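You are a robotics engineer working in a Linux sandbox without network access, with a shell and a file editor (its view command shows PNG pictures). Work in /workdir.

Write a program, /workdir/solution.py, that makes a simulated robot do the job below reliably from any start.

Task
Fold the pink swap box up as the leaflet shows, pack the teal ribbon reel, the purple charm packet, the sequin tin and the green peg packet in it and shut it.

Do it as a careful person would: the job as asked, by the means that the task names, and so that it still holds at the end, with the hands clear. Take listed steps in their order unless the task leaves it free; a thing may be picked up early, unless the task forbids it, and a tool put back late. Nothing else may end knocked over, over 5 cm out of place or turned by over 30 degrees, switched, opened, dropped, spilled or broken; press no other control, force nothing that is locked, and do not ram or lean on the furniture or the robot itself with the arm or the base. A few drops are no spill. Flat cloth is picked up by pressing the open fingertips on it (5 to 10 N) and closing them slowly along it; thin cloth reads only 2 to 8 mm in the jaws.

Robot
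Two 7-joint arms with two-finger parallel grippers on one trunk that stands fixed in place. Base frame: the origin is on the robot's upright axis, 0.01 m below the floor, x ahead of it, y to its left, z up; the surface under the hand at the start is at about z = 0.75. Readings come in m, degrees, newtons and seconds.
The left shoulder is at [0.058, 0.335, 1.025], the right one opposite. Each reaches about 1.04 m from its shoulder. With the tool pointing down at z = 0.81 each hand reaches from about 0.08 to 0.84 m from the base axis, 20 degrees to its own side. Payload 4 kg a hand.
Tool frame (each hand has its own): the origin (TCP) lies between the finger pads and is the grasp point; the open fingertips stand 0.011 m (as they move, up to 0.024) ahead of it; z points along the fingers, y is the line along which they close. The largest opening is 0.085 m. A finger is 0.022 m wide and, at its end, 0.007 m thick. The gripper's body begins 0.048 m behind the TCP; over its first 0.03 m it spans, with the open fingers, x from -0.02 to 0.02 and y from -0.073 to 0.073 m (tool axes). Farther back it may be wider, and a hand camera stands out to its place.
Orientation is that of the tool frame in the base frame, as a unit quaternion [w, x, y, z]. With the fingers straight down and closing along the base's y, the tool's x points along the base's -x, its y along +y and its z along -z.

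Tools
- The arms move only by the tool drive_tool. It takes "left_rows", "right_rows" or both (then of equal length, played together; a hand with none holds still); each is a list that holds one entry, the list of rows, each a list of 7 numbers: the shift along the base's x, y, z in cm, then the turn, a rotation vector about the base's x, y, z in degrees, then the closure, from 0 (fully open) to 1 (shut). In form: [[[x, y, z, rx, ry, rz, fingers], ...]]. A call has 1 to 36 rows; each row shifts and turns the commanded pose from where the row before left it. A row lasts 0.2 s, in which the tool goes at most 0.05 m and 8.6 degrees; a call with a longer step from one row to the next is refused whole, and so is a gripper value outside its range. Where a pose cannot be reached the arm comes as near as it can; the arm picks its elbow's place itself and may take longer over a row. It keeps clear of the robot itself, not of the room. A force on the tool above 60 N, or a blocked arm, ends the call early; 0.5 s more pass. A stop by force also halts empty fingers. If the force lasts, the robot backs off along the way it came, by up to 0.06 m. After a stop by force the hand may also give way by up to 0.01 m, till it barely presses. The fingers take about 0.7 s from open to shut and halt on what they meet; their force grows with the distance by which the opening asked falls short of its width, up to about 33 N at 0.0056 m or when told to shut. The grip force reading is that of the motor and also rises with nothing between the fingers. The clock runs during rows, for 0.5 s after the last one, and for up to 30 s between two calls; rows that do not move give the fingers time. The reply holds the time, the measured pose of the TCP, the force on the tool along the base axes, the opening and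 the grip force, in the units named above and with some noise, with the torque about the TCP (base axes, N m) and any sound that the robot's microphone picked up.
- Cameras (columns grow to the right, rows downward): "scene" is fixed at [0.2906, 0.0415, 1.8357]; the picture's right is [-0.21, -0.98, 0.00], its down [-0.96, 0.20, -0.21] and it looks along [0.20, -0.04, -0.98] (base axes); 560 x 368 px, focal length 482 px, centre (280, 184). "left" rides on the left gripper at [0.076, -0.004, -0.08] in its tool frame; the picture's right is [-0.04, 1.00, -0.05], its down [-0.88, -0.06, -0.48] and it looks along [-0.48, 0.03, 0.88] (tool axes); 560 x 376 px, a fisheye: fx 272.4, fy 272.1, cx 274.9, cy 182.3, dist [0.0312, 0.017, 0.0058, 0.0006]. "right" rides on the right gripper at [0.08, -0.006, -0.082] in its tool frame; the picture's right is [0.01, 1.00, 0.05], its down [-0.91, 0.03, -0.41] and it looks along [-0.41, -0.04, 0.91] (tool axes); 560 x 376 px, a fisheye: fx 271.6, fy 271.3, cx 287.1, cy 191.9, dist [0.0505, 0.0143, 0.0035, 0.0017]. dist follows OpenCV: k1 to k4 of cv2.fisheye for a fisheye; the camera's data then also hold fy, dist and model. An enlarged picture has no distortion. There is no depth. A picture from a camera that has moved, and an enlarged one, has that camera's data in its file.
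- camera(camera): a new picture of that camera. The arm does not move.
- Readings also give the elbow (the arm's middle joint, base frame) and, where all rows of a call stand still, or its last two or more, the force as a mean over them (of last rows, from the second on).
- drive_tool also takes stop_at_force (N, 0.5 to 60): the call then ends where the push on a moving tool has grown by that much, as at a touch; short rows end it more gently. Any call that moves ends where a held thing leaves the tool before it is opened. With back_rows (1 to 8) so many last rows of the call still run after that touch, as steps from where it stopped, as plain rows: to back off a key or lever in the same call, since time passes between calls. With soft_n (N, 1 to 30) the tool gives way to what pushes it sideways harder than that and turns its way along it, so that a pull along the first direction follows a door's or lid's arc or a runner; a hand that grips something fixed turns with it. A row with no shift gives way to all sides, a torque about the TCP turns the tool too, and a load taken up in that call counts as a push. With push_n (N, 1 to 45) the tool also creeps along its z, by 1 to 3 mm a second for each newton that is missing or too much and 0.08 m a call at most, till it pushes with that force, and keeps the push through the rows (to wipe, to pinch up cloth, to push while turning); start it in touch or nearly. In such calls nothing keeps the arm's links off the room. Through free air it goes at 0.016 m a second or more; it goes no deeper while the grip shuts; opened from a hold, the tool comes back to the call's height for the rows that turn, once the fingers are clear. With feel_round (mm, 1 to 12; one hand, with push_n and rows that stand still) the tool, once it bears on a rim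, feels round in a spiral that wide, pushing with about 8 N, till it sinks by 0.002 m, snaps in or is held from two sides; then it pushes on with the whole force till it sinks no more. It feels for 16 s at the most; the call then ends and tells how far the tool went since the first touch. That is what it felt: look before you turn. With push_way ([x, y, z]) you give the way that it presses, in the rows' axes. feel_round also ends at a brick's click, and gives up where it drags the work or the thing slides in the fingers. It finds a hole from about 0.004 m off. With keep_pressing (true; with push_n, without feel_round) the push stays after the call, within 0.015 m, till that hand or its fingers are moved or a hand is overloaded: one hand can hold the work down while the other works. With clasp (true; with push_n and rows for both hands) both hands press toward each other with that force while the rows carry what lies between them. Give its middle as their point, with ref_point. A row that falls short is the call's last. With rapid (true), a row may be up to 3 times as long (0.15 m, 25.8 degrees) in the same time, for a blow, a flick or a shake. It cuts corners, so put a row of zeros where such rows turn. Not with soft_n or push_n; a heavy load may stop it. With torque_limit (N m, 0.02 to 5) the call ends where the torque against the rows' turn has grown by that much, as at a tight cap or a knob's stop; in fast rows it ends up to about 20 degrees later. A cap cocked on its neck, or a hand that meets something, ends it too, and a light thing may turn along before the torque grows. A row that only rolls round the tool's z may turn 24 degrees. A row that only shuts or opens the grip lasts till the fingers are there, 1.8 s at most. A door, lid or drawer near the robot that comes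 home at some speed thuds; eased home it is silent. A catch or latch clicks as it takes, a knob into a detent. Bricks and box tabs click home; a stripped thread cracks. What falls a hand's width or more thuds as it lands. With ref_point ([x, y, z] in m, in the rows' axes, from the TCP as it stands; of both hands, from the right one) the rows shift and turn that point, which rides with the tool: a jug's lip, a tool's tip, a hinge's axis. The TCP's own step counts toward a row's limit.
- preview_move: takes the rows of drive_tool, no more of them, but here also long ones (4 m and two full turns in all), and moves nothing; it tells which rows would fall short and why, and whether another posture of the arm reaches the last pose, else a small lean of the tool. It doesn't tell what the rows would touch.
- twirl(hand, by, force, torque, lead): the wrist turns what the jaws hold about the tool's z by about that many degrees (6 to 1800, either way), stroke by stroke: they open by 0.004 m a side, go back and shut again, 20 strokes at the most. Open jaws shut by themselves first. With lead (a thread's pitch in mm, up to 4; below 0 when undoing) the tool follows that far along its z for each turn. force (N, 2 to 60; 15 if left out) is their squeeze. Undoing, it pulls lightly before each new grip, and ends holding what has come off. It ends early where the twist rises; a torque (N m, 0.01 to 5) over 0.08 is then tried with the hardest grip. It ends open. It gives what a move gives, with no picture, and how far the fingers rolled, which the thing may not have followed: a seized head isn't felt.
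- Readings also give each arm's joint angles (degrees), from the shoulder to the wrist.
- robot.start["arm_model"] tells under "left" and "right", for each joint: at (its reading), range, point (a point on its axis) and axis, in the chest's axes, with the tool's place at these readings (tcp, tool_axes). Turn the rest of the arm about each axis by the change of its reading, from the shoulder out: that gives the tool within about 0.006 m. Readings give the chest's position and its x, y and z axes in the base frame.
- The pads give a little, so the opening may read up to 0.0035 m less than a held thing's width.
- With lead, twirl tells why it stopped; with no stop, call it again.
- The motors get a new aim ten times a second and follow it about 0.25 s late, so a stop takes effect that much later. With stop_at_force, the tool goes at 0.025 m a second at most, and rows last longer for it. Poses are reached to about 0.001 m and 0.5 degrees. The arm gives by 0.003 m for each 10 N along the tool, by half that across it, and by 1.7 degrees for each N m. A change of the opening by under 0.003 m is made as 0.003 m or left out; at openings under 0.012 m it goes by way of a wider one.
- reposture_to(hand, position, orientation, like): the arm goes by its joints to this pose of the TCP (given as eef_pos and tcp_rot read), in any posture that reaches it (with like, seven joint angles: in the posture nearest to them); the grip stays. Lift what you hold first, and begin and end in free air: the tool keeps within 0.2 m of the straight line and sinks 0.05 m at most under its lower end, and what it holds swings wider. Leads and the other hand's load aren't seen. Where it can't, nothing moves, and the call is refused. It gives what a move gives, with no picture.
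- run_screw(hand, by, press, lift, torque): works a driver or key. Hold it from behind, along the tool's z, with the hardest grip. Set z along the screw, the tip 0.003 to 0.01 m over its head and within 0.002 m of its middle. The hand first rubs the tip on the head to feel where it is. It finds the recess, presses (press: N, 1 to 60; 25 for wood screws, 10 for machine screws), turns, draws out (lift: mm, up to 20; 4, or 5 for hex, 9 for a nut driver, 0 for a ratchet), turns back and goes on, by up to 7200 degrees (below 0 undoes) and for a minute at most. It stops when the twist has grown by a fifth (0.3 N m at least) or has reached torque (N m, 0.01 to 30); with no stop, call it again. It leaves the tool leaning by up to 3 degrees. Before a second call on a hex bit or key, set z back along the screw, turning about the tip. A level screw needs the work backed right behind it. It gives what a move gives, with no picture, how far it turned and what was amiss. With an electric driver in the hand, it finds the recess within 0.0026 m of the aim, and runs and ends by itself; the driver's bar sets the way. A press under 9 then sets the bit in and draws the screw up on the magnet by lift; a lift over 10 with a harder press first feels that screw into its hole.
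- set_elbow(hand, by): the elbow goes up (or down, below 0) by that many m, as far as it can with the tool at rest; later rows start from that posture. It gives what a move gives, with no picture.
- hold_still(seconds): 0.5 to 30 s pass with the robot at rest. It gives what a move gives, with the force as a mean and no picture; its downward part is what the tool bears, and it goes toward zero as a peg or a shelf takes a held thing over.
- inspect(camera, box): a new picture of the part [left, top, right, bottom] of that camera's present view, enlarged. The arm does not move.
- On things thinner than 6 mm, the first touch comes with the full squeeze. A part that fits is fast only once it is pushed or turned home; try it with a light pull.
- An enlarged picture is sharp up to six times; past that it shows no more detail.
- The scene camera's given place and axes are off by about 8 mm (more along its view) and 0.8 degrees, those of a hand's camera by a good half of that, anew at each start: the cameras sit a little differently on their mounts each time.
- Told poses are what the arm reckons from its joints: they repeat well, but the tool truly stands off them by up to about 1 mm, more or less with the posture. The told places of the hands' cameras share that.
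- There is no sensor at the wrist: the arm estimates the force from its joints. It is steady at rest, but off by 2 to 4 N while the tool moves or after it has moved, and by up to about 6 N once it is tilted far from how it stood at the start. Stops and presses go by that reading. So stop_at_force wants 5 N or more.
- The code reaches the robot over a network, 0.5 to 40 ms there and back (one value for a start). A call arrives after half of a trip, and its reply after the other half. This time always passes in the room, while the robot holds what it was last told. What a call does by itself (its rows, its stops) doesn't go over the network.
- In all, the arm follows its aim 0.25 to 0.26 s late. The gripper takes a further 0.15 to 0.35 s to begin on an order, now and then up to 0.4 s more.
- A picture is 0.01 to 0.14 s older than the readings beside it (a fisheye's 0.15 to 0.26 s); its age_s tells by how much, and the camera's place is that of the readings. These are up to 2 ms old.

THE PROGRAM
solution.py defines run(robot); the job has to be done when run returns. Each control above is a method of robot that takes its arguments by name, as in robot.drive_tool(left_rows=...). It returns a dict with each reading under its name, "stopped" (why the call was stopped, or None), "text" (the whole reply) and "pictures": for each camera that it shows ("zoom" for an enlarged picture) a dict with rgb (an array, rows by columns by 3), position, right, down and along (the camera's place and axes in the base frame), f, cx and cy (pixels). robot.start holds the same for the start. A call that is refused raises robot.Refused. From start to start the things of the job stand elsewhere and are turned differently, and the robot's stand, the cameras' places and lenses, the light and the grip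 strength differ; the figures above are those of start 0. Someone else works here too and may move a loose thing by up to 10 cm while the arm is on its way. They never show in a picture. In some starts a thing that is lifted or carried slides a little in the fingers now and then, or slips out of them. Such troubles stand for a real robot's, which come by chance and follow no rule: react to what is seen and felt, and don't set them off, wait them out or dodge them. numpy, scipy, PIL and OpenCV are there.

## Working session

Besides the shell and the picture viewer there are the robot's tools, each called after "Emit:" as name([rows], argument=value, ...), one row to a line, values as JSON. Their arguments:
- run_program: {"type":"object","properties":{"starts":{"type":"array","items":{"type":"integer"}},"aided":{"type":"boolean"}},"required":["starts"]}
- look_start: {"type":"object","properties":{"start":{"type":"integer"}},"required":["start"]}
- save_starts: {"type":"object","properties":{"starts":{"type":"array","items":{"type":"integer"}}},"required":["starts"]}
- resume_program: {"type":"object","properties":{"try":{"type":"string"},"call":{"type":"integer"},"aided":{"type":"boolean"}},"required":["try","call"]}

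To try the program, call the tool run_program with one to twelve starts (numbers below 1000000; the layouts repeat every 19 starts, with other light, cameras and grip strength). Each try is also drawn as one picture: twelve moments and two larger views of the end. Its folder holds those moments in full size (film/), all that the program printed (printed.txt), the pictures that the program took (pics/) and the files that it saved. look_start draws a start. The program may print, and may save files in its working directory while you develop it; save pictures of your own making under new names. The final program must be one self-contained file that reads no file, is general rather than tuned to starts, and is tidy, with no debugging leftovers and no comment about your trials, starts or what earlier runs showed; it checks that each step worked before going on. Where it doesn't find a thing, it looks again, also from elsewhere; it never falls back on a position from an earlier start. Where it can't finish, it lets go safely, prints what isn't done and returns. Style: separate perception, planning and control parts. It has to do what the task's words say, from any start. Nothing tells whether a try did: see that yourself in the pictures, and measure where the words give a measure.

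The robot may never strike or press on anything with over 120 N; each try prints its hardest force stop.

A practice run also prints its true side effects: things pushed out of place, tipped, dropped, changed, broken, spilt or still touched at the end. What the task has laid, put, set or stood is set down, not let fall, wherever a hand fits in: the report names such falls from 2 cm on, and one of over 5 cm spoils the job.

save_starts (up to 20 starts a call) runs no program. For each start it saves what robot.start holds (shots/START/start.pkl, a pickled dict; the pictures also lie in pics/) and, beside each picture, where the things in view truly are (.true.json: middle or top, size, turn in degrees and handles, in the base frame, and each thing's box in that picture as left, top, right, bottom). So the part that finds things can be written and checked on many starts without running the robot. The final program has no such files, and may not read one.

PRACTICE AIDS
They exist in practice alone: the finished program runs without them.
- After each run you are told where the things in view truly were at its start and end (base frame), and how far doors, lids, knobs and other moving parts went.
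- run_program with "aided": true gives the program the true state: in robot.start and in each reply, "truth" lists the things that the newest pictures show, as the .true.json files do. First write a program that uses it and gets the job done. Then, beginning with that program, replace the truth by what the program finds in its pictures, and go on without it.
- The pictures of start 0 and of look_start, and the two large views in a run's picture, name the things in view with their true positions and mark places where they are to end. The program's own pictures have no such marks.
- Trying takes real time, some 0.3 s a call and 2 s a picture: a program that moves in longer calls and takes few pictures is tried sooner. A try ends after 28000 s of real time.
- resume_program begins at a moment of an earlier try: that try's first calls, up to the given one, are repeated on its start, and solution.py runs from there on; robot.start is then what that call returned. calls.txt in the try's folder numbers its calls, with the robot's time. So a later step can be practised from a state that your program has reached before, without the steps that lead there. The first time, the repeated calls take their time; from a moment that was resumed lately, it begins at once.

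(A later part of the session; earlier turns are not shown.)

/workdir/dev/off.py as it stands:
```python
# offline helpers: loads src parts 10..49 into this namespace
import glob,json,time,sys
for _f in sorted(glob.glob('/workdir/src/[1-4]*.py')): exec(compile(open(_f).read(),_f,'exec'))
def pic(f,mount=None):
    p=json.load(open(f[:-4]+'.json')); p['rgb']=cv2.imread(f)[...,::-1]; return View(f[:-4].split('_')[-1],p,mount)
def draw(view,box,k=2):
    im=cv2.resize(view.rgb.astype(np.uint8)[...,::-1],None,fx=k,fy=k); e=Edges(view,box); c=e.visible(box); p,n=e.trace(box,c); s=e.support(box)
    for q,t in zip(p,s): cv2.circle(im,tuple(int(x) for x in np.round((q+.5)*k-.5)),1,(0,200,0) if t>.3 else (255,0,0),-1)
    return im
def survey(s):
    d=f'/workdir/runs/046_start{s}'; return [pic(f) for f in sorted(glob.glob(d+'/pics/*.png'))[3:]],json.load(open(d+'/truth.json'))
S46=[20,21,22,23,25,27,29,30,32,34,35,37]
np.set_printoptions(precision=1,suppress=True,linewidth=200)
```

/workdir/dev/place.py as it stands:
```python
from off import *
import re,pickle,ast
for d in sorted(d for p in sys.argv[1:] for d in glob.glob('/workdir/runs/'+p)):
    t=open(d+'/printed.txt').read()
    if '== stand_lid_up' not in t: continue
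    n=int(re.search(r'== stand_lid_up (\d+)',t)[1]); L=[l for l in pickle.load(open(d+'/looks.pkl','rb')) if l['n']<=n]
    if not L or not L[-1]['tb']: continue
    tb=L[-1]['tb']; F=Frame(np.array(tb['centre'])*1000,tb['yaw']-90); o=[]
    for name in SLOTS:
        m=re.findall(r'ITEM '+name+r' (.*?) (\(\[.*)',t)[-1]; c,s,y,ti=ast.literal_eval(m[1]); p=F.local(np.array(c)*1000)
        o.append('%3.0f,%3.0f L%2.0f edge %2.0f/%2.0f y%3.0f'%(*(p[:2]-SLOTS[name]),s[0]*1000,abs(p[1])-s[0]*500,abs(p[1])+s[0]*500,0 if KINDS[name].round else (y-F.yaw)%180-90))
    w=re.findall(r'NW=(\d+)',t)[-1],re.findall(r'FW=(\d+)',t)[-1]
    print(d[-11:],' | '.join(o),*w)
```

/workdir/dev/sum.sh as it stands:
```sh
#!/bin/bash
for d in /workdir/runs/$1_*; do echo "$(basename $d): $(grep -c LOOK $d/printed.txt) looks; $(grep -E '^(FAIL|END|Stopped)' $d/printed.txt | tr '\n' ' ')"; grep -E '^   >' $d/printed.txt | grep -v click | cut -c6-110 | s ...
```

Emit:
run_program(starts=[58,59,62,63,66,68,70,71,72,74], aided=true)

```text
start 58: the program ran to its end; ended at 1037 s after 490 calls; force stops 0; side effects: none; picture: runs/073_start58/film.png
truly, at the start (base frame, m): pink swap box middle [0.507, -0.028, 0.746], turned -176.0 degrees; teal ribbon reel middle [0.609, 0.172, 0.754], turned -108.0 degrees; pink swap box inside top [0.507, -0.03, 0.747], turned -176.0 degrees; purple charm packet middle [0.825, 0.2, 0.753], turned 134.0 degrees; sequin tin middle [0.328, -0.415, 0.754], turned 6.0 degrees; green peg packet middle [0.43, -0.486, 0.754], turned 22.0 degrees; pink swap box front wall middle [0.499, 0.082, 0.746], turned to -0.0 degrees (shut 90.0, open 0.0); pink swap box wall top middle [0.497, 0.11, 0.746], turned to -0.0 degrees (shut 90.0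, open 0.0); pink swap box right front ear middle [0.393, 0.076, 0.746], turned to -0.0 degrees (shut 90.0, open 0.0); pink swap box inner wall middle [0.495, 0.137, 0.746], turned to 0.0 degrees (shut 90.0, open 0.0); pink swap box right lid wing middle [0.428, -0.254, 0.746], turned to 0.0 degrees (shut 90.0, open 0.0); pink swap box right side middle [0.402, -0.036, 0.746], turned to 0.0 degrees (shut 90.0, open 0.0); pink swap box lid flap middle [0.531, -0.344, 0.746], turned to 0.0 degrees (shut 90.0, open 0.0); pink swap box lid middle [0.523, -0.244, 0.746], turned to 0.0 degrees (shut 90.0, open 0.0); pink swap box left front ear middle [0.604, 0.092, 0.746], turned to -0.0 degrees (shut 90.0, open 0.0); pink swap box left side middle [0.613, -0.02, 0.746], turned to 0.0 degrees (shut 90.0, open 0.0)
truly, at the end (base frame, m): pink swap box inside top [0.478, 0.042, 0.747], turned -180.0 degrees; pink swap box wall top middle [0.478, 0.127, 0.794], turned to 89.9 degrees (shut 90.0, open 0.0); pink swap box front wall middle [0.478, 0.13, 0.77], turned to 89.5 degrees (shut 90.0, open 0.0); pink swap box inner wall middle [0.478, 0.124, 0.77], turned to 90.7 degrees (shut 90.0, open 0.0); pink swap box lid flap middle [0.478, 0.119, 0.775], turned to 85.9 degrees (shut 90.0, open 0.0); pink swap box lid middle [0.478, 0.036, 0.794], turned to 92.3 degrees (shut 90.0, open 0.0); leaflet middle [0.784, -0.244, 0.877], turned -110.0 degrees; pink swap box back wall middle [0.479, -0.044, 0.77], turned to 87.3 degrees (shut 90.0, open 0.0); pink swap box right lid wing middle [0.403, 0.039, 0.776], turned to 93.4 degrees (shut 90.0, open 0.0); pink swap box right side middle [0.397, 0.043, 0.77], turned to 90.2 degrees (shut 90.0, open 0.0); pink swap box left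 lid wing middle [0.554, 0.04, 0.776], turned to 93.9 degrees (shut 90.0, open 0.0); pink swap box left side middle [0.56, 0.044, 0.77], turned to 89.6 degrees (shut 90.0, open 0.0)
truly, parts that move: pink swap box front wall turns from 90 (shut) to 0 (open) degrees: -0 at the start, -0 to 90.5 on the way, 89.5 at the end; pink swap box wall top turns from 90 (shut) to 0 (open) degrees: -0 at the start, -0 to 97.1 on the way, 89.9 at the end; pink swap box right front ear turns from 90 (shut) to 0 (open) degrees: -0 at the start, -63.9 to 164.2 on the way, 89.6 at the end; pink swap box inner wall turns from 90 (shut) to 0 (open) degrees: 0 at the start, 0 to 108.9 on the way, 90.7 at the end; pink swap box right lid wing turns from 90 (shut) to 0 (open) degrees: 0 at the start, 0 to 157.1 on the way, 93.4 at the end; pink swap box right side turns from 90 (shut) to 0 (open) degrees: 0 at the start, 0 to 156.2 on the way, 90.2 at the end; pink swap box lid flap turns from 90 (shut) to 0 (open) degrees: 0 at the start, 0 to 110.6 on the way, 85.9 at the end; pink swap box lid turns from 90 (shut) to 0 (open) degrees: 0 at the start, -2.3 to 92.4 on the way, 92.3 at the end

start 59: the program ran to its end; ended at 910 s after 424 calls; force stops 0; side effects: none; picture: runs/073_start59/film.png
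truly, at the start (base frame, m): pink swap box middle [0.49, 0.123, 0.738], turned 155.0 degrees; teal ribbon reel middle [0.768, 0.26, 0.746], turned 122.0 degrees; pink swap box inside top [0.489, 0.121, 0.739], turned 155.0 degrees; purple charm packet middle [0.536, -0.256, 0.745], turned 35.0 degrees; sequin tin middle [0.697, -0.413, 0.746], turned 55.0 degrees; green peg packet middle [0.374, 0.346, 0.745], turned 167.0 degrees; pink swap box right front ear middle [0.442, 0.269, 0.738], turned to -0.0 degrees (shut 90.0, open 0.0); pink swap box wall top middle [0.549, 0.247, 0.738], turned to -0.0 degrees (shut 90.0, open 0.0); pink swap box front wall middle [0.537, 0.223, 0.738], turned to -0.0 degrees (shut 90.0, open 0.0); pink swap box inner wall middle [0.56, 0.272, 0.738], turned to 0.0 degrees (shut 90.0, open 0.0); pink swap box left lid wing middle [0.482, -0.117, 0.738], turned to 0.0 degrees (shut 90.0, open 0.0); pink swap box right side middle [0.394, 0.168, 0.738], turned to 0.0 degrees (shut 90.0, open 0.0); pink swap box lid flap middle [0.354, -0.164, 0.738], turned to 0.0 degrees (shut 90.0, open 0.0); pink swap box lid middle [0.397, -0.073, 0.738], turned to 0.0 degrees (shut 90.0, open 0.0); pink swap box left front ear middle [0.633, 0.179, 0.738], turned to -0.0 degrees (shut 90.0, open 0.0); pink swap box left back ear middle [0.538, -0.022, 0.738], turned to 0.0 degrees (shut 90.0, open 0.0)
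truly, at the end (base frame, m): pink swap box middle [0.437, 0.037, 0.738], turned -176.0 degrees; pink swap box inside top [0.437, 0.036, 0.739], turned -176.0 degrees; pink swap box wall top middle [0.432, 0.121, 0.785], turned to 93.9 degrees (shut 90.0, open 0.0); pink swap box front wall middle [0.431, 0.124, 0.762], turned to 89.5 degrees (shut 90.0, open 0.0); pink swap box inner wall middle [0.432, 0.117, 0.761], turned to 86.6 degrees (shut 90.0, open 0.0); pink swap box lid flap middle [0.432, 0.113, 0.766], turned to 85.6 degrees (shut 90.0, open 0.0); pink swap box back wall middle [0.443, -0.05, 0.762], turned to 87.3 degrees (shut 90.0, open 0.0); pink swap box lid middle [0.438, 0.03, 0.786], turned to 92.6 degrees (shut 90.0, open 0.0); pink swap box left lid wing middle [0.513, 0.038, 0.767], turned to 93.6 degrees (shut 90.0, open 0.0); pink swap box left side middle [0.519, 0.043, 0.762], turned to 90.0 degrees (shut 90.0, open 0.0); pink swap box right lid wing middle [0.362, 0.028, 0.767], turned to 92.7 degrees (shut 90.0, open 0.0); pink swap box right side middle [0.356, 0.032, 0.762], turned to 89.9 degrees (shut 90.0, open 0.0)
truly, parts that move: pink swap box right front ear turns from 90 (shut) to 0 (open) degrees: -0 at the start, -37.6 to 161.9 on the way, 89.6 at the end; pink swap box wall top turns from 90 (shut) to 0 (open) degrees: -0 at the start, -0.1 to 97.2 on the way, 93.9 at the end; pink swap box front wall turns from 90 (shut) to 0 (open) degrees: -0 at the start, -0.1 to 90.7 on the way, 89.5 at the end; pink swap box inner wall turns from 90 (shut) to 0 (open) degrees: 0 at the start, 0 to 109 on the way, 86.6 at the end; pink swap box left lid wing turns from 90 (shut) to 0 (open) degrees: 0 at the start, 0 to 158 on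 the way, 93.6 at the end; pink swap box right side turns from 90 (shut) to 0 (open) degrees: 0 at the start, 0 to 149 on the way, 89.9 at the end; pink swap box lid flap turns from 90 (shut) to 0 (open) degrees: 0 at the start, 0 to 111.7 on the way, 85.6 at the end; pink swap box lid turns from 90 (shut) to 0 (open) degrees: 0 at the start, -2.2 to 92.6 on the way, 92.6 at the end

start 62: the program ran to its end; ended at 1033 s after 496 calls; force stops 0; side effects: none; picture: runs/073_start62/film.png
truly, at the start (base frame, m): pink swap box middle [0.493, 0.102, 0.733], turned -159.0 degrees; teal ribbon reel middle [0.634, 0.286, 0.741], turned 174.0 degrees; pink swap box inside top [0.494, 0.1, 0.734], turned -159.0 degrees; purple charm packet middle [0.834, 0.324, 0.74], turned -97.0 degrees; sequin tin middle [0.363, -0.269, 0.741], turned 164.0 degrees; green peg packet middle [0.373, -0.128, 0.74], turned 5.0 degrees; pink swap box right lid wing middle [0.482, -0.137, 0.733], turned to 0.0 degrees (shut 90.0, open 0.0); pink swap box lid middle [0.57, -0.1, 0.733], turned to 0.0 degrees (shut 90.0, open 0.0); pink swap box lid flap middle [0.606, -0.195, 0.733], turned to 0.0 degrees (shut 90.0, open 0.0); pink swap box inner wall middle [0.434, 0.256, 0.733], turned to 0.0 degrees (shut 90.0, open 0.0); pink swap box back wall middle [0.533, -0.002, 0.733], turned to -0.0 degrees (shut 90.0, open 0.0); pink swap box wall top middle [0.444, 0.231, 0.733], turned to -0.0 degrees (shut 90.0, open 0.0); pink swap box right back ear middle [0.434, -0.039, 0.733], turned to 0.0 degrees (shut 90.0, open 0.0); pink swap box front wall middle [0.453, 0.205, 0.733], turned to -0.0 degrees (shut 90.0, open 0.0); pink swap box left front ear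 middle [0.551, 0.244, 0.733], turned to -0.0 degrees (shut 90.0, open 0.0); pink swap box left lid wing middle [0.661, -0.069, 0.733], turned to 0.0 degrees (shut 90.0, open 0.0)
truly, at the end (base frame, m): pink swap box inside top [0.445, 0.048, 0.734], turned -176.0 degrees; pink swap box wall top middle [0.438, 0.133, 0.781], turned to 90.0 degrees (shut 90.0, open 0.0); pink swap box front wall middle [0.438, 0.136, 0.757], turned to 89.4 degrees (shut 90.0, open 0.0); pink swap box inner wall middle [0.439, 0.129, 0.757], turned to 89.8 degrees (shut 90.0, open 0.0); pink swap box lid flap middle [0.439, 0.125, 0.758], turned to 85.2 degrees (shut 90.0, open 0.0); pink swap box lid middle [0.445, 0.042, 0.779], turned to 93.8 degrees (shut 90.0, open 0.0); pink swap box left side middle [0.525, 0.055, 0.757], turned to 90.9 degrees (shut 90.0, open 0.0); pink swap box left lid wing middle [0.521, 0.051, 0.76], turned to 92.7 degrees (shut 90.0, open 0.0); pink swap box back wall middle [0.451, -0.038, 0.757], turned to 87.5 degrees (shut 90.0, open 0.0); pink swap box right side middle [0.363, 0.044, 0.757], turned to 90.2 degrees (shut 90.0, open 0.0); pink swap box right lid wing middle [0.37, 0.04, 0.76], turned to 95.2 degrees (shut 90.0, open 0.0)
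truly, parts that move: pink swap box right lid wing turns from 90 (shut) to 0 (open) degrees: 0 at the start, 0 to 159.8 on the way, 95.2 at the end; pink swap box lid turns from 90 (shut) to 0 (open) degrees: 0 at the start, -2 to 93.8 on the way, 93.8 at the end; pink swap box lid flap turns from 90 (shut) to 0 (open) degrees: 0 at the start, 0 to 110 on the way, 85.2 at the end; pink swap box inner wall turns from 90 (shut) to 0 (open) degrees: 0 at the start, 0 to 106.5 on the way, 89.8 at the end; pink swap box back wall turns from 90 (shut) to 0 (open) degrees: -0 at the start, -0.1 to 90.5 on the way, 87.5 at the end; pink swap box wall top turns from 90 (shut) to 0 (open) degrees: -0 at the start, -0 to 97.4 on the way, 90 at the end; pink swap box right back ear turns from 90 (shut) to 0 (open) degrees: 0 at the start, -64.2 to 158.5 on the way, 89.4 at the end; pink swap box front wall turns from 90 (shut) to 0 (open) degrees: -0 at the start, -0 to 91.1 on the way, 89.4 at the end

start 63: the program ran to its end; ended at 990 s after 466 calls; force stops 0; side effects: none; picture: runs/073_start63/film.png
truly, at the start (base frame, m): pink swap box middle [0.4, 0.136, 0.746], turned 170.0 degrees; teal ribbon reel middle [0.402, 0.498, 0.755], turned 150.0 degrees; pink swap box inside top [0.4, 0.134, 0.748], turned 170.0 degrees; purple charm packet middle [0.577, -0.122, 0.754], turned -158.0 degrees; sequin tin middle [0.455, -0.303, 0.754], turned -136.0 degrees; green peg packet middle [0.4, 0.375, 0.753], turned -105.0 degrees; pink swap box lid middle [0.361, -0.077, 0.746], turned to -0.0 degrees (shut 90.0, open 0.0); pink swap box back wall middle [0.38, 0.027, 0.746], turned to -0.0 degrees (shut 90.0, open 0.0); pink swap box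 left lid wing middle [0.455, -0.097, 0.746], turned to 0.0 degrees (shut 90.0, open 0.0); pink swap box right lid wing middle [0.267, -0.063, 0.746], turned to 0.0 degrees (shut 90.0, open 0.0); pink swap box left back ear middle [0.484, 0.009, 0.746], turned to 0.0 degrees (shut 90.0, open 0.0); pink swap box right back ear middle [0.277, 0.046, 0.746], turned to 0.0 degrees (shut 90.0, open 0.0); pink swap box inner wall middle [0.429, 0.299, 0.746], turned to 0.0 degrees (shut 90.0, open 0.0); pink swap box lid flap middle [0.343, -0.176, 0.746], turned to 0.0 degrees (shut 90.0, open 0.0); pink swap box wall top middle [0.425, 0.272, 0.746], turned to -0.0 degrees (shut 90.0, open 0.0); pink swap box front wall middle [0.42, 0.245, 0.746], turned to -0.0 degrees (shut 90.0, open 0.0)
truly, at the end (base frame, m): pink swap box middle [0.427, 0.048, 0.746], turned -179.0 degrees; pink swap box inside top [0.427, 0.047, 0.748], turned -179.0 degrees; pink swap box wall top middle [0.426, 0.132, 0.794], turned to 90.8 degrees (shut 90.0, open 0.0); pink swap box front wall middle [0.425, 0.135, 0.77], turned to 89.5 degrees (shut 90.0, open 0.0); pink swap box left front ear middle [0.478, 0.132, 0.77], turned to 89.6 degrees (shut 90.0, open 0.0); pink swap box inner wall middle [0.426, 0.129, 0.77], turned to 89.7 degrees (shut 90.0, open 0.0); pink swap box lid flap middle [0.426, 0.124, 0.775], turned to 85.7 degrees (shut 90.0, open 0.0); pink swap box lid middle [0.427, 0.041, 0.794], turned to 92.5 degrees (shut 90.0, open 0.0); pink swap box left lid wing middle [0.503, 0.045, 0.776], turned to 92.9 degrees (shut 90.0, open 0.0); pink swap box left side middle [0.508, 0.049, 0.77], turned to 90.0 degrees (shut 90.0, open 0.0); pink swap box back wall middle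 [0.428, -0.039, 0.77], turned to 87.3 degrees (shut 90.0, open 0.0); pink swap box right side middle [0.345, 0.047, 0.77], turned to 90.1 degrees (shut 90.0, open 0.0); leaflet middle [0.734, 0.093, 0.877], turned -85.0 degrees
truly, parts that move: pink swap box lid turns from 90 (shut) to 0 (open) degrees: -0 at the start, -1.5 to 92.5 on the way, 92.5 at the end; pink swap box back wall turns from 90 (shut) to 0 (open) degrees: -0 at the start, -0 to 90.5 on the way, 87.3 at the end; pink swap box left lid wing turns from 90 (shut) to 0 (open) degrees: 0 at the start, 0 to 156.8 on the way, 92.9 at the end; pink swap box right lid wing turns from 90 (shut) to 0 (open) degrees: 0 at the start, 0 to 158.1 on the way, 93.7 at the end; pink swap box left back ear turns from 90 (shut) to 0 (open) degrees: 0 at the start, -68.2 to 160.1 on the way, 89.4 at the end; pink swap box right back ear turns from 90 (shut) to 0 (open) degrees: 0 at the start, -53.3 to 161.7 on the way, 89.4 at the end; pink swap box inner wall turns from 90 (shut) to 0 (open) degrees: 0 at the start, 0 to 108.8 on the way, 89.7 at the end; pink swap box lid flap turns from 90 (shut) to 0 (open) degrees: 0 at the start, 0 to 110.4 on the way, 85.7 at the end

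start 66: the program ran to its end; ended at 1258 s after 647 calls; force stops 0; side effects: none; picture: runs/073_start66/film.png
truly, at the start (base frame, m): pink swap box middle [0.544, 0.028, 0.739], turned 174.0 degrees; teal ribbon reel middle [0.51, 0.476, 0.747], turned -5.0 degrees; pink swap box inside top [0.543, 0.026, 0.741], turned 174.0 degrees; purple charm packet middle [0.651, -0.362, 0.747], turned -75.0 degrees; sequin tin middle [0.438, 0.31, 0.747], turned 5.0 degrees; green peg packet middle [0.754, -0.32, 0.746], turned -76.0 degrees; pink swap box inner wall middle [0.562, 0.192, 0.739], turned to 0.0 degrees (shut 90.0, open 0.0); pink swap box right front ear middle [0.451, 0.151, 0.739], turned to -0.0 degrees (shut 90.0, open 0.0); pink swap box wall top middle [0.559, 0.165, 0.739], turned to -0.0 degrees (shut 90.0, open 0.0); pink swap box front wall middle [0.556, 0.138, 0.739], turned to -0.0 degrees (shut 90.0, open 0.0); pink swap box lid middle [0.52, -0.187, 0.739], turned to 0.0 degrees (shut 90.0, open 0.0); pink swap box back wall middle [0.531, -0.082, 0.739], turned to -0.0 degrees (shut 90.0, open 0.0); pink swap box right lid wing middle [0.424, -0.18, 0.739], turned to 0.0 degrees (shut 90.0, open 0.0); pink swap box left lid wing middle [0.614, -0.201, 0.739], turned to 0.0 degrees (shut 90.0, open 0.0); pink swap box left front ear middle [0.661, 0.128, 0.739], turned to -0.0 degrees (shut 90.0, open 0.0); pink swap box right side middle [0.438, 0.039, 0.739], turned to 0.0 degrees (shut 90.0, open 0.0)
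truly, at the end (base frame, m): pink swap box inside top [0.481, 0.048, 0.741], turned 179.0 degrees; pink swap box wall top middle [0.483, 0.133, 0.787], turned to 93.6 degrees (shut 90.0, open 0.0); pink swap box front wall middle [0.483, 0.136, 0.763], turned to 89.5 degrees (shut 90.0, open 0.0); pink swap box inner wall middle [0.483, 0.129, 0.763], turned to 86.9 degrees (shut 90.0, open 0.0); pink swap box lid flap middle [0.483, 0.125, 0.764], turned to 84.5 degrees (shut 90.0, open 0.0); pink swap box lid middle [0.481, 0.042, 0.786], turned to 93.7 degrees (shut 90.0, open 0.0); pink swap box right side middle [0.4, 0.05, 0.763], turned to 90.0 degrees (shut 90.0, open 0.0); pink swap box right lid wing middle [0.406, 0.046, 0.767], turned to 95.1 degrees (shut 90.0, open 0.0); pink swap box back wall middle [0.48, -0.038, 0.763], turned to 87.5 degrees (shut 90.0, open 0.0); pink swap box left lid wing middle [0.557, 0.044, 0.767], turned to 94.2 degrees (shut 90.0, open 0.0); pink swap box left side middle [0.563, 0.048, 0.763], turned to 90.6 degrees (shut 90.0, open 0.0)
truly, parts that move: pink swap box inner wall turns from 90 (shut) to 0 (open) degrees: 0 at the start, 0 to 106.9 on the way, 86.9 at the end; pink swap box right front ear turns from 90 (shut) to 0 (open) degrees: -0 at the start, -67 to 161.1 on the way, 89.6 at the end; pink swap box wall top turns from 90 (shut) to 0 (open) degrees: -0 at the start, -0 to 97.2 on the way, 93.6 at the end; pink swap box front wall turns from 90 (shut) to 0 (open) degrees: -0 at the start, -0 to 90.7 on the way, 89.5 at the end; pink swap box lid turns from 90 (shut) to 0 (open) degrees: 0 at the start, -2.3 to 93.7 on the way, 93.7 at the end; pink swap box back wall turns from 90 (shut) to 0 (open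) degrees: -0 at the start, -0 to 90.5 on the way, 87.5 at the end; pink swap box right lid wing turns from 90 (shut) to 0 (open) degrees: 0 at the start, 0 to 159.5 on the way, 95.1 at the end; pink swap box left lid wing turns from 90 (shut) to 0 (open) degrees: 0 at the start, 0 to 158 on the way, 94.2 at the end

start 68: the program ran to its end; ended at 972 s after 453 calls; force stops 0; side effects: none; picture: runs/073_start68/film.png
truly, at the start (base frame, m): pink swap box middle [0.55, 0.12, 0.748], turned -145.0 degrees; teal ribbon reel middle [0.622, -0.252, 0.756], turned 84.0 degrees; pink swap box inside top [0.551, 0.118, 0.749], turned -145.0 degrees; purple charm packet middle [0.514, 0.512, 0.756], turned -59.0 degrees; sequin tin middle [0.473, -0.148, 0.757], turned 66.0 degrees; green peg packet middle [0.616, 0.403, 0.755], turned -43.0 degrees; pink swap box right side middle [0.463, 0.06, 0.748], turned to 0.0 degrees (shut 90.0, open 0.0); pink swap box right back ear middle [0.525, -0.031, 0.748], turned to 0.0 degrees (shut 90.0, open 0.0); pink swap box right front ear middle [0.399, 0.153, 0.748], turned to -0.0 degrees (shut 90.0, open 0.0); pink swap box inner wall middle [0.456, 0.256, 0.748], turned to 0.0 degrees (shut 90.0, open 0.0); pink swap box wall top middle [0.472, 0.234, 0.748], turned to -0.0 degrees (shut 90.0, open 0.0); pink swap box front wall middle [0.487, 0.211, 0.748], turned to -0.0 degrees (shut 90.0, open 0.0); pink swap box right lid wing middle [0.595, -0.115, 0.748], turned to 0.0 degrees (shut 90.0, open 0.0); pink swap box left front ear middle [0.573, 0.272, 0.748], turned to -0.0 degrees (shut 90.0, open 0.0); pink swap box back wall middle [0.613, 0.029, 0.748], turned to -0.0 degrees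 (shut 90.0, open 0.0); pink swap box lid middle [0.672, -0.058, 0.748], turned to 0.0 degrees (shut 90.0, open 0.0)
truly, at the end (base frame, m): pink swap box inside top [0.521, 0.041, 0.749], turned 180.0 degrees; pink swap box wall top middle [0.521, 0.126, 0.796], turned to 90.2 degrees (shut 90.0, open 0.0); pink swap box front wall middle [0.521, 0.13, 0.772], turned to 89.5 degrees (shut 90.0, open 0.0); pink swap box inner wall middle [0.521, 0.123, 0.772], turned to 90.3 degrees (shut 90.0, open 0.0); pink swap box lid flap middle [0.521, 0.118, 0.776], turned to 85.6 degrees (shut 90.0, open 0.0); pink swap box right side middle [0.439, 0.043, 0.772], turned to 90.2 degrees (shut 90.0, open 0.0); pink swap box right lid wing middle [0.445, 0.039, 0.777], turned to 94.4 degrees (shut 90.0, open 0.0); pink swap box lid middle [0.521, 0.036, 0.796], turned to 92.6 degrees (shut 90.0, open 0.0); pink swap box back wall middle [0.52, -0.045, 0.772], turned to 87.4 degrees (shut 90.0, open 0.0); pink swap box left lid wing middle [0.597, 0.039, 0.777], turned to 92.5 degrees (shut 90.0, open 0.0); pink swap box left side middle [0.602, 0.042, 0.772], turned to 89.9 degrees (shut 90.0, open 0.0)
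truly, parts that move: pink swap box right side turns from 90 (shut) to 0 (open) degrees: 0 at the start, 0 to 156.2 on the way, 90.2 at the end; pink swap box right back ear turns from 90 (shut) to 0 (open) degrees: 0 at the start, -64 to 158.9 on the way, 89.4 at the end; pink swap box right front ear turns from 90 (shut) to 0 (open) degrees: -0 at the start, -64 to 168.5 on the way, 89.6 at the end; pink swap box inner wall turns from 90 (shut) to 0 (open) degrees: 0 at the start, 0 to 109 on the way, 90.3 at the end; pink swap box wall top turns from 90 (shut) to 0 (open) degrees: -0 at the start, -0 to 97.1 on the way, 90.2 at the end; pink swap box front wall turns from 90 (shut) to 0 (open) degrees: -0 at the start, -0.1 to 90.5 on the way, 89.5 at the end; pink swap box right lid wing turns from 90 (shut) to 0 (open) degrees: 0 at the start, 0 to 158.4 on the way, 94.4 at the end; pink swap box left front ear turns from 90 (shut) to 0 (open) degrees: -0 at the start, -43.5 to 157.9 on the way, 89.6 at the end

start 70: the program ran to its end; ended at 959 s after 445 calls; force stops 0; side effects: none; picture: runs/073_start70/film.png
truly, at the start (base frame, m): pink swap box middle [0.562, 0.046, 0.747], turned 16.0 degrees; teal ribbon reel middle [0.639, -0.229, 0.754], turned -65.0 degrees; pink swap box inside top [0.562, 0.048, 0.748], turned 16.0 degrees; purple charm packet middle [0.715, -0.443, 0.755], turned -29.0 degrees; sequin tin middle [0.695, 0.368, 0.755], turned -113.0 degrees; green peg packet middle [0.488, 0.444, 0.754], turned 50.0 degrees; pink swap box lid middle [0.504, 0.254, 0.747], turned to 0.0 degrees (shut 90.0, open 0.0); pink swap box back wall middle [0.532, 0.153, 0.747], turned to -0.0 degrees (shut 90.0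, open 0.0); pink swap box left lid wing middle [0.411, 0.231, 0.747], turned to 0.0 degrees (shut 90.0, open 0.0); pink swap box right lid wing middle [0.595, 0.283, 0.747], turned to 0.0 degrees (shut 90.0, open 0.0); pink swap box left back ear middle [0.431, 0.124, 0.747], turned to 0.0 degrees (shut 90.0, open 0.0); pink swap box lid flap middle [0.477, 0.351, 0.747], turned to 0.0 degrees (shut 90.0, open 0.0); pink swap box left front ear middle [0.491, -0.091, 0.747], turned to -0.0 degrees (shut 90.0, open 0.0); pink swap box right back ear middle [0.634, 0.18, 0.747], turned to 0.0 degrees (shut 90.0, open 0.0); pink swap box left side middle [0.46, 0.017, 0.747], turned to 0.0 degrees (shut 90.0, open 0.0); pink swap box wall top middle [0.599, -0.087, 0.747], turned to -0.0 degrees (shut 90.0, open 0.0)
truly, at the end (base frame, m): pink swap box middle [0.469, -0.052, 0.747], turned -4.0 degrees; teal ribbon reel middle [0.514, -0.022, 0.757], turned -65.0 degrees; pink swap box inside top [0.469, -0.05, 0.748], turned -4.0 degrees; purple charm packet middle [0.501, -0.087, 0.758], turned -4.0 degrees; sequin tin middle [0.431, -0.018, 0.758], turned -120.0 degrees; green peg packet middle [0.432, -0.083, 0.757], turned -4.0 degrees; pink swap box wall top middle [0.463, -0.135, 0.795], turned to 89.8 degrees (shut 90.0, open 0.0); pink swap box front wall middle [0.463, -0.138, 0.771], turned to 89.5 degrees (shut 90.0, open 0.0); pink swap box inner wall middle [0.463, -0.132, 0.771], turned to 90.8 degrees (shut 90.0, open 0.0); pink swap box lid flap middle [0.464, -0.127, 0.773], turned to 84.7 degrees (shut 90.0, open 0.0); pink swap box right front ear middle [0.515, -0.138, 0.771], turned to 89.6 degrees (shut 90.0, open 0.0); pink swap box lid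 middle [0.47, -0.044, 0.794], turned to 93.4 degrees (shut 90.0, open 0.0); pink swap box left side middle [0.388, -0.046, 0.771], turned to 91.2 degrees (shut 90.0, open 0.0); pink swap box left lid wing middle [0.394, -0.042, 0.775], turned to 95.4 degrees (shut 90.0, open 0.0); pink swap box right lid wing middle [0.545, -0.053, 0.775], turned to 94.8 degrees (shut 90.0, open 0.0); pink swap box right side middle [0.55, -0.057, 0.771], turned to 90.3 degrees (shut 90.0, open 0.0)
truly, parts that move: pink swap box lid turns from 90 (shut) to 0 (open) degrees: 0 at the start, -1.4 to 93.4 on the way, 93.4 at the end; pink swap box back wall turns from 90 (shut) to 0 (open) degrees: -0 at the start, -0 to 90.5 on the way, 87.4 at the end; pink swap box left lid wing turns from 90 (shut) to 0 (open) degrees: 0 at the start, 0 to 160 on the way, 95.4 at the end; pink swap box right lid wing turns from 90 (shut) to 0 (open) degrees: 0 at the start, 0 to 159.1 on the way, 94.8 at the end; pink swap box left back ear turns from 90 (shut) to 0 (open) degrees: 0 at the start, -60.7 to 161.7 on the way, 89.5 at the end; pink swap box lid flap turns from 90 (shut) to 0 (open) degrees: 0 at the start, 0 to 114 on the way, 84.7 at the end; pink swap box left front ear turns from 90 (shut) to 0 (open) degrees: -0 at the start, -60.8 to 169.4 on the way, 89.6 at the end; pink swap box right back ear turns from 90 (shut) to 0 (open) degrees: 0 at the start, -63.9 to 159.1 on the way, 89.4 at the end

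start 71: the program ran to its end; ended at 1037 s after 499 calls; force stops 0; side effects: none; picture: runs/073_start71/film.png
truly, at the start (base frame, m): pink swap box middle [0.52, 0.113, 0.744], turned 162.0 degrees; teal ribbon reel middle [0.549, 0.36, 0.752], turned -75.0 degrees; pink swap box inside top [0.52, 0.112, 0.745], turned 162.0 degrees; purple charm packet middle [0.814, -0.235, 0.751], turned -134.0 degrees; sequin tin middle [0.637, 0.348, 0.752], turned 94.0 degrees; green peg packet middle [0.635, -0.285, 0.752], turned 116.0 degrees; pink swap box lid flap middle [0.422, -0.188, 0.744], turned to 0.0 degrees (shut 90.0, open 0.0); pink swap box left lid wing middle [0.543, -0.125, 0.744], turned to 0.0 degrees (shut 90.0, open 0.0); pink swap box lid middle [0.453, -0.093, 0.744], turned to 0.0 degrees (shut 90.0, open 0.0); pink swap box right front ear middle [0.455, 0.253, 0.744], turned to -0.0 degrees (shut 90.0, open 0.0); pink swap box front wall middle [0.555, 0.218, 0.744], turned to -0.0 degrees (shut 90.0, open 0.0); pink swap box wall top middle [0.563, 0.244, 0.744], turned to -0.0 degrees (shut 90.0, open 0.0); pink swap box inner wall middle [0.572, 0.27, 0.744], turned to 0.0 degrees (shut 90.0, open 0.0); pink swap box right side middle [0.42, 0.146, 0.744], turned to 0.0 degrees (shut 90.0, open 0.0); pink swap box left back ear middle [0.587, -0.024, 0.744], turned to 0.0 degrees (shut 90.0, open 0.0); pink swap box right lid wing middle [0.362, -0.066, 0.744], turned to 0.0 degrees (shut 90.0, open 0.0)
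truly, at the end (base frame, m): pink swap box inside top [0.448, 0.045, 0.745], turned -179.0 degrees; pink swap box wall top middle [0.446, 0.131, 0.792], turned to 92.5 degrees (shut 90.0, open 0.0); pink swap box front wall middle [0.446, 0.134, 0.768], turned to 89.5 degrees (shut 90.0, open 0.0); pink swap box inner wall middle [0.446, 0.127, 0.768], turned to 88.1 degrees (shut 90.0, open 0.0); pink swap box lid flap middle [0.446, 0.123, 0.771], turned to 85.1 degrees (shut 90.0, open 0.0); pink swap box lid middle [0.448, 0.04, 0.791], turned to 93.1 degrees (shut 90.0, open 0.0); pink swap box back wall middle [0.449, -0.041, 0.768], turned to 87.4 degrees (shut 90.0, open 0.0); pink swap box right lid wing middle [0.372, 0.041, 0.773], turned to 93.7 degrees (shut 90.0, open 0.0); pink swap box left lid wing middle [0.524, 0.045, 0.773], turned to 92.8 degrees (shut 90.0, open 0.0); pink swap box left side middle [0.528, 0.049, 0.768], turned to 91.4 degrees (shut 90.0, open 0.0); pink swap box right side middle [0.366, 0.045, 0.768], turned to 89.5 degrees (shut 90.0, open 0.0)
truly, parts that move: pink swap box lid flap turns from 90 (shut) to 0 (open) degrees: 0 at the start, 0 to 107.9 on the way, 85.1 at the end; pink swap box left lid wing turns from 90 (shut) to 0 (open) degrees: 0 at the start, 0 to 157 on the way, 92.8 at the end; pink swap box lid turns from 90 (shut) to 0 (open) degrees: 0 at the start, -2.2 to 93.2 on the way, 93.1 at the end; pink swap box right front ear turns from 90 (shut) to 0 (open) degrees: -0 at the start, -63 to 166.2 on the way, 89.6 at the end; pink swap box front wall turns from 90 (shut) to 0 (open) degrees: -0 at the start, -0.1 to 91.3 on the way, 89.5 at the end; pink swap box wall top turns from 90 (shut) to 0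 (open) degrees: -0 at the start, -0 to 97.1 on the way, 92.5 at the end; pink swap box inner wall turns from 90 (shut) to 0 (open) degrees: 0 at the start, 0 to 108.5 on the way, 88.1 at the end; pink swap box right side turns from 90 (shut) to 0 (open) degrees: 0 at the start, 0 to 156 on the way, 89.5 at the end

start 72: the program ran to its end; ended at 957 s after 461 calls; force stops 0; side effects: none; picture: runs/073_start72/film.png
truly, at the start (base frame, m): pink swap box middle [0.579, 0.137, 0.733], turned -150.0 degrees; teal ribbon reel middle [0.511, 0.513, 0.741], turned -2.0 degrees; pink swap box inside top [0.58, 0.135, 0.735], turned -150.0 degrees; purple charm packet middle [0.384, 0.374, 0.741], turned 8.0 degrees; sequin tin middle [0.561, -0.271, 0.742], turned 41.0 degrees; green peg packet middle [0.725, -0.22, 0.741], turned -169.0 degrees; pink swap box inner wall middle [0.496, 0.28, 0.733], turned to 0.0 degrees (shut 90.0, open 0.0); pink swap box wall top middle [0.51, 0.256, 0.733], turned to -0.0 degrees (shut 90.0, open 0.0); pink swap box left front ear middle [0.614, 0.287, 0.733], turned to -0.0 degrees (shut 90.0, open 0.0); pink swap box front wall middle [0.524, 0.233, 0.733], turned to -0.0 degrees (shut 90.0, open 0.0); pink swap box right front ear middle [0.432, 0.181, 0.733], turned to -0.0 degrees (shut 90.0, open 0.0); pink swap box left side middle [0.671, 0.19, 0.733], turned to 0.0 degrees (shut 90.0, open 0.0); pink swap box right back ear middle [0.544, -0.011, 0.733], turned to 0.0 degrees (shut 90.0, open 0.0); pink swap box right side middle [0.488, 0.084, 0.733], turned to 0.0 degrees (shut 90.0, open 0.0); pink swap box right lid wing middle [0.607, -0.101, 0.733], turned to 0.0 degrees (shut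 90.0, open 0.0); pink swap box back wall middle [0.635, 0.041, 0.733], turned to -0.0 degrees (shut 90.0, open 0.0)
truly, at the end (base frame, m): pink swap box middle [0.519, 0.049, 0.733], turned -176.0 degrees; pink swap box inside top [0.519, 0.048, 0.735], turned -176.0 degrees; pink swap box wall top middle [0.513, 0.133, 0.781], turned to 90.5 degrees (shut 90.0, open 0.0); pink swap box front wall middle [0.512, 0.136, 0.758], turned to 89.5 degrees (shut 90.0, open 0.0); pink swap box inner wall middle [0.513, 0.129, 0.758], turned to 90.1 degrees (shut 90.0, open 0.0); pink swap box lid flap middle [0.513, 0.125, 0.762], turned to 85.7 degrees (shut 90.0, open 0.0); pink swap box lid middle [0.519, 0.042, 0.782], turned to 92.5 degrees (shut 90.0, open 0.0); pink swap box right lid wing middle [0.443, 0.04, 0.763], turned to 93.3 degrees (shut 90.0, open 0.0); pink swap box right side middle [0.437, 0.043, 0.758], turned to 89.9 degrees (shut 90.0, open 0.0); pink swap box back wall middle [0.525, -0.038, 0.758], turned to 87.3 degrees (shut 90.0, open 0.0); pink swap box left lid wing middle [0.595, 0.051, 0.763], turned to 93.3 degrees (shut 90.0, open 0.0); pink swap box left side middle [0.6, 0.055, 0.758], turned to 89.9 degrees (shut 90.0, open 0.0)
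truly, parts that move: pink swap box inner wall turns from 90 (shut) to 0 (open) degrees: 0 at the start, 0 to 107.9 on the way, 90.1 at the end; pink swap box wall top turns from 90 (shut) to 0 (open) degrees: -0 at the start, -0.2 to 97.4 on the way, 90.5 at the end; pink swap box left front ear turns from 90 (shut) to 0 (open) degrees: -0 at the start, -53.1 to 157.4 on the way, 89.6 at the end; pink swap box front wall turns from 90 (shut) to 0 (open) degrees: -0 at the start, -0.1 to 90.7 on the way, 89.5 at the end; pink swap box right front ear turns from 90 (shut) to 0 (open) degrees: -0 at the start, -58 to 160.9 on the way, 89.6 at the end; pink swap box left side turns from 90 (shut) to 0 (open) degrees: 0 at the start, 0 to 153.2 on the way, 89.9 at the end; pink swap box right back ear turns from 90 (shut) to 0 (open) degrees: 0 at the start, -58 to 161 on the way, 89.4 at the end; pink swap box right side turns from 90 (shut) to 0 (open) degrees: 0 at the start, 0 to 154.4 on the way, 89.9 at the end

start 74: the program ran to its end; ended at 973 s after 458 calls; force stops 0; side effects: none; picture: runs/073_start74/film.png
truly, at the start (base frame, m): pink swap box middle [0.584, 0.108, 0.748], turned 155.0 degrees; teal ribbon reel middle [0.654, 0.38, 0.757], turned 154.0 degrees; pink swap box inside top [0.583, 0.107, 0.75], turned 155.0 degrees; purple charm packet middle [0.607, -0.225, 0.755], turned -50.0 degrees; sequin tin middle [0.431, 0.22, 0.756], turned -102.0 degrees; green peg packet middle [0.559, -0.328, 0.755], turned -18.0 degrees; pink swap box right front ear middle [0.537, 0.255, 0.748], turned to -0.0 degrees (shut 90.0, open 0.0); pink swap box right side middle [0.488, 0.154, 0.748], turned to 0.0 degrees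 (shut 90.0, open 0.0); pink swap box lid middle [0.491, -0.087, 0.748], turned to 0.0 degrees (shut 90.0, open 0.0); pink swap box lid flap middle [0.447, -0.178, 0.748], turned to 0.0 degrees (shut 90.0, open 0.0); pink swap box right lid wing middle [0.403, -0.049, 0.748], turned to 0.0 degrees (shut 90.0, open 0.0); pink swap box front wall middle [0.631, 0.208, 0.748], turned to -0.0 degrees (shut 90.0, open 0.0); pink swap box wall top middle [0.643, 0.233, 0.748], turned to -0.0 degrees (shut 90.0, open 0.0); pink swap box inner wall middle [0.655, 0.257, 0.748], turned to 0.0 degrees (shut 90.0, open 0.0); pink swap box left lid wing middle [0.575, -0.131, 0.748], turned to 0.0 degrees (shut 90.0, open 0.0); pink swap box back wall middle [0.536, 0.008, 0.748], turned to -0.0 degrees (shut 90.0, open 0.0)
truly, at the end (base frame, m): pink swap box middle [0.478, 0.05, 0.748], turned -179.0 degrees; pink swap box inside top [0.478, 0.048, 0.75], turned -179.0 degrees; pink swap box wall top middle [0.477, 0.133, 0.796], turned to 91.4 degrees (shut 90.0, open 0.0); pink swap box front wall middle [0.477, 0.136, 0.772], turned to 89.5 degrees (shut 90.0, open 0.0); pink swap box inner wall middle [0.477, 0.13, 0.772], turned to 89.1 degrees (shut 90.0, open 0.0); pink swap box lid flap middle [0.477, 0.125, 0.773], turned to 84.4 degrees (shut 90.0, open 0.0); pink swap box lid middle [0.478, 0.042, 0.794], turned to 93.8 degrees (shut 90.0, open 0.0); pink swap box right side middle [0.397, 0.048, 0.772], turned to 90.6 degrees (shut 90.0, open 0.0); pink swap box back wall middle [0.479, -0.038, 0.772], turned to 87.5 degrees (shut 90.0, open 0.0); pink swap box left lid wing middle [0.553, 0.046, 0.776], turned to 94.6 degrees (shut 90.0, open 0.0); pink swap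 box left side middle [0.559, 0.051, 0.772], turned to 90.0 degrees (shut 90.0, open 0.0)
truly, parts that move: pink swap box right front ear turns from 90 (shut) to 0 (open) degrees: -0 at the start, -54.7 to 165.2 on the way, 89.6 at the end; pink swap box right side turns from 90 (shut) to 0 (open) degrees: 0 at the start, 0 to 153.5 on the way, 90.6 at the end; pink swap box lid turns from 90 (shut) to 0 (open) degrees: 0 at the start, -1.8 to 93.8 on the way, 93.8 at the end; pink swap box lid flap turns from 90 (shut) to 0 (open) degrees: 0 at the start, 0 to 111.9 on the way, 84.4 at the end; pink swap box right lid wing turns from 90 (shut) to 0 (open) degrees: 0 at the start, 0 to 158.7 on the way, 94.6 at the end; pink swap box front wall turns from 90 (shut) to 0 (open) degrees: -0 at the start, -0.1 to 90.8 on the way, 89.5 at the end; pink swap box wall top turns from 90 (shut) to 0 (open) degrees: -0 at the start, -0 to 98.3 on the way, 91.4 at the end; pink swap box inner wall turns from 90 (shut) to 0 (open) degrees: 0 at the start, 0 to 108.2 on the way, 89.1 at the end
```

```bash
cd /workdir; dev/sum.sh 073; python3 dev/stats.py '073_*'; cd dev; python3 place.py '073_*'
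```

```text
073_start58: 41 looks; END front=90 top=90 NFE=90 inner=91 NW=93 NS=90 flap=86 lid=92 FFE=90 FS=90 back=87 NBE=89 FBE=89 FW=94 
      1 right hand out of reach, approached as far as the arm can: row 3 (row 3: joint 4 at its end (1 is at the 
      1 stopped in row 10 (left hand): the held thing left the tool; the commanded pose is now the measured one
      1 stopped in row 4 (left hand): the held thing left the tool; the commanded pose is now the measured one
073_start59: 38 looks; END NFE=90 top=94 front=90 inner=87 FW=94 NS=90 flap=86 lid=93 FFE=90 FBE=89 NBE=89 back=87 FS=90 NW=93 
073_start62: 39 looks; END NW=95 lid=94 flap=85 inner=90 back=88 top=90 NBE=89 front=89 FFE=90 FW=93 NS=90 FS=91 NFE=90 FBE=90 
      1 stopped in row 5 (left hand): the held thing left the tool; the commanded pose is now the measured one
      1 stopped in row 9 (left hand): the held thing left the tool; the commanded pose is now the measured one
073_start63: 40 looks; END lid=92 back=87 FW=93 NW=94 FBE=89 NBE=89 inner=90 flap=86 top=91 front=90 NFE=90 FFE=90 NS=90 FS=90 
073_start66: 42 looks; END inner=87 NFE=90 top=94 front=90 lid=94 back=88 NW=95 FW=94 FFE=90 NS=90 flap=84 NBE=89 FS=91 FBE=90 
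073_start68: 38 looks; END NS=90 NBE=89 NFE=90 inner=90 top=90 front=90 NW=94 FFE=90 back=87 lid=93 FS=90 FBE=89 FW=92 flap=86 
073_start70: 40 looks; END lid=93 back=87 NW=95 FW=95 NBE=90 flap=85 NFE=90 FBE=89 NS=91 top=90 FS=90 front=90 inner=91 FFE=90 
073_start71: 41 looks; END flap=85 FW=93 lid=93 NFE=90 front=90 top=92 inner=88 NS=90 FBE=90 NW=94 NBE=89 back=87 FS=91 FFE=90 
      1 stopped in row 8 (right hand): the held thing left the tool; the commanded pose is now the measured one
073_start72: 39 looks; END inner=90 top=90 FFE=90 front=90 NFE=90 FS=90 NBE=89 NS=90 NW=93 back=87 FBE=89 lid=92 FW=93 flap=86 
      1 left hand out of reach, approached as far as the arm can: row 8 (row 8: the arm would meet the other arm;
      1 right hand out of reach, approached as far as the arm can: row 7 (row 7: joint 4 at its end (1 is at the 
073_start74: 38 looks; END NFE=90 NS=91 lid=94 flap=84 NW=95 front=90 top=91 inner=89 FW=95 back=88 NBE=90 FS=90 FBE=89 FFE=90 
['58', '59', '62', '63', '66', '68', '70', '71', '72', '74']
survey 21 21 21 21 21 21 21 21 22 21 | F13  
make_room 15 15 43 44 30 29 15 15 30 44 | F7  
raise_near_sid 26 26 26 27 26 26 26 26 26 26 | F44 fit0.89 err3 NS 12..93 d-12 NFE -34..-17 d3 NBE -40..0 d32
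slide_to_work_ 12 12 13 12 12 13 12 12 12 12 | F4 fit0.78 err4 
raise_far_side 22 22 22 22 22 22 22 22 22 22 | F39 fit0.63 err2 FS 17..94 d-2 FFE -40..-21 d-2 FBE -38..-20 d2
fold_ears 43 43 43 43 43 43 43 43 43 43 | F42 fit0.78 err4 NS 83..88 d2 FS 83..94 d-1 NFE 87..93 d2 FFE -40..89 d-2 NBE 83..88 d-2 FBE -38..87 d-2
raise_front_wa 29 29 27 31 31 27 34 29 29 27 | F36 fit0.48 err5 inner 11..44 d18 front 39..51 d14
fold_wall_top 11 4 10 4 4 10 10 10 4 4 | F42  
lock_inner_wal 21 18 18 18 18 18 28 20 19 18 | F47 fit0.85 err3 NS 89..91 d-2 FS 91..94 d2 front 84..91 d-5
raise_back_wal 31 31 31 32 31 31 31 31 31 31 | F38 fit0.72 err5 flap 16..21 d-3
fold_flap 17 17 17 19 17 17 17 17 17 17 | F29 fit0.67 err4 flap 22..61 d-3
fold_wings 36 38 36 38 37 37 38 37 36 38 | F27 fit0.61 err4 NW 16..96 d8 FW 17..96 d6
pack 153 95 136 101 302 106 95 163 117 102 | F10 fit0.74 err3 
stand_lid_up 25 25 25 25 25 25 25 25 25 25 | F38 fit0.77 err4 back 2..40 d-4 lid -2..5 d5 flap 55..61 d4
shut_lid | F19 fit0.48 err4 lid 74..89 d-6 flap 44..64 d-28
073_start58   2,  1 L45 edge 16/62 y  0 |   0,  0 L49 edge 16/64 y  0 |   1, -1 L59 edge  6/64 y  1 |   1, -1 L62 edge  2/64 y  0 93 94
073_start59  -2, -0 L52 edge 14/66 y  0 |  -2,  1 L47 edge 17/64 y  0 |  -2,  2 L59 edge  2/61 y  0 |  -1,  0 L56 edge  6/62 y  1 93 94
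073_start62   0,  0 L48 edge 16/64 y  0 |   1,  1 L47 edge 18/65 y  0 |   1,  1 L57 edge  5/62 y  0 |   3,  2 L57 edge  7/64 y  1 95 93
073_start63   1,  0 L49 edge 15/64 y  0 |   2,  1 L52 edge 15/67 y  0 |   2,  5 L57 edge  1/58 y  1 |  -1,  2 L65 edge  3/68 y  1 94 93
073_start66  -5,  0 L46 edge 17/63 y  0 |  -6,  1 L47 edge 18/64 y  0 |  -4, -1 L59 edge  6/64 y  0 |  -5,  0 L60 edge  4/64 y  0 95 94
073_start68   0,  2 L51 edge 12/64 y  0 |   1,  1 L47 edge 18/64 y  0 |   1, -1 L58 edge  6/64 y  0 |  -1,  0 L60 edge  4/64 y -1 94 92
073_start70   1, -3 L47 edge 19/66 y  0 |   4,  0 L52 edge 14/66 y  0 |   1, -1 L55 edge  8/63 y  0 |   2,  1 L63 edge  3/66 y  0 95 95
073_start71  -1,  0 L45 edge 17/62 y  0 |  -3,  2 L48 edge 18/66 y  0 |  -1,  6 L52 edge  2/54 y  0 |  -3,  6 L60 edge 10/70 y  0 94 93
073_start72   1,  0 L48 edge 16/64 y  0 |  -0, -1 L45 edge 17/62 y  0 |   1, -2 L59 edge  7/66 y  0 |   0, -0 L60 edge  4/64 y  0 93 93
073_start74  -0, -1 L48 edge 17/65 y  0 |  -1,  0 L50 edge 15/65 y  0 |   1, -1 L57 edge  7/64 y  0 |   2, -1 L59 edge  3/62 y  0 95 95
```

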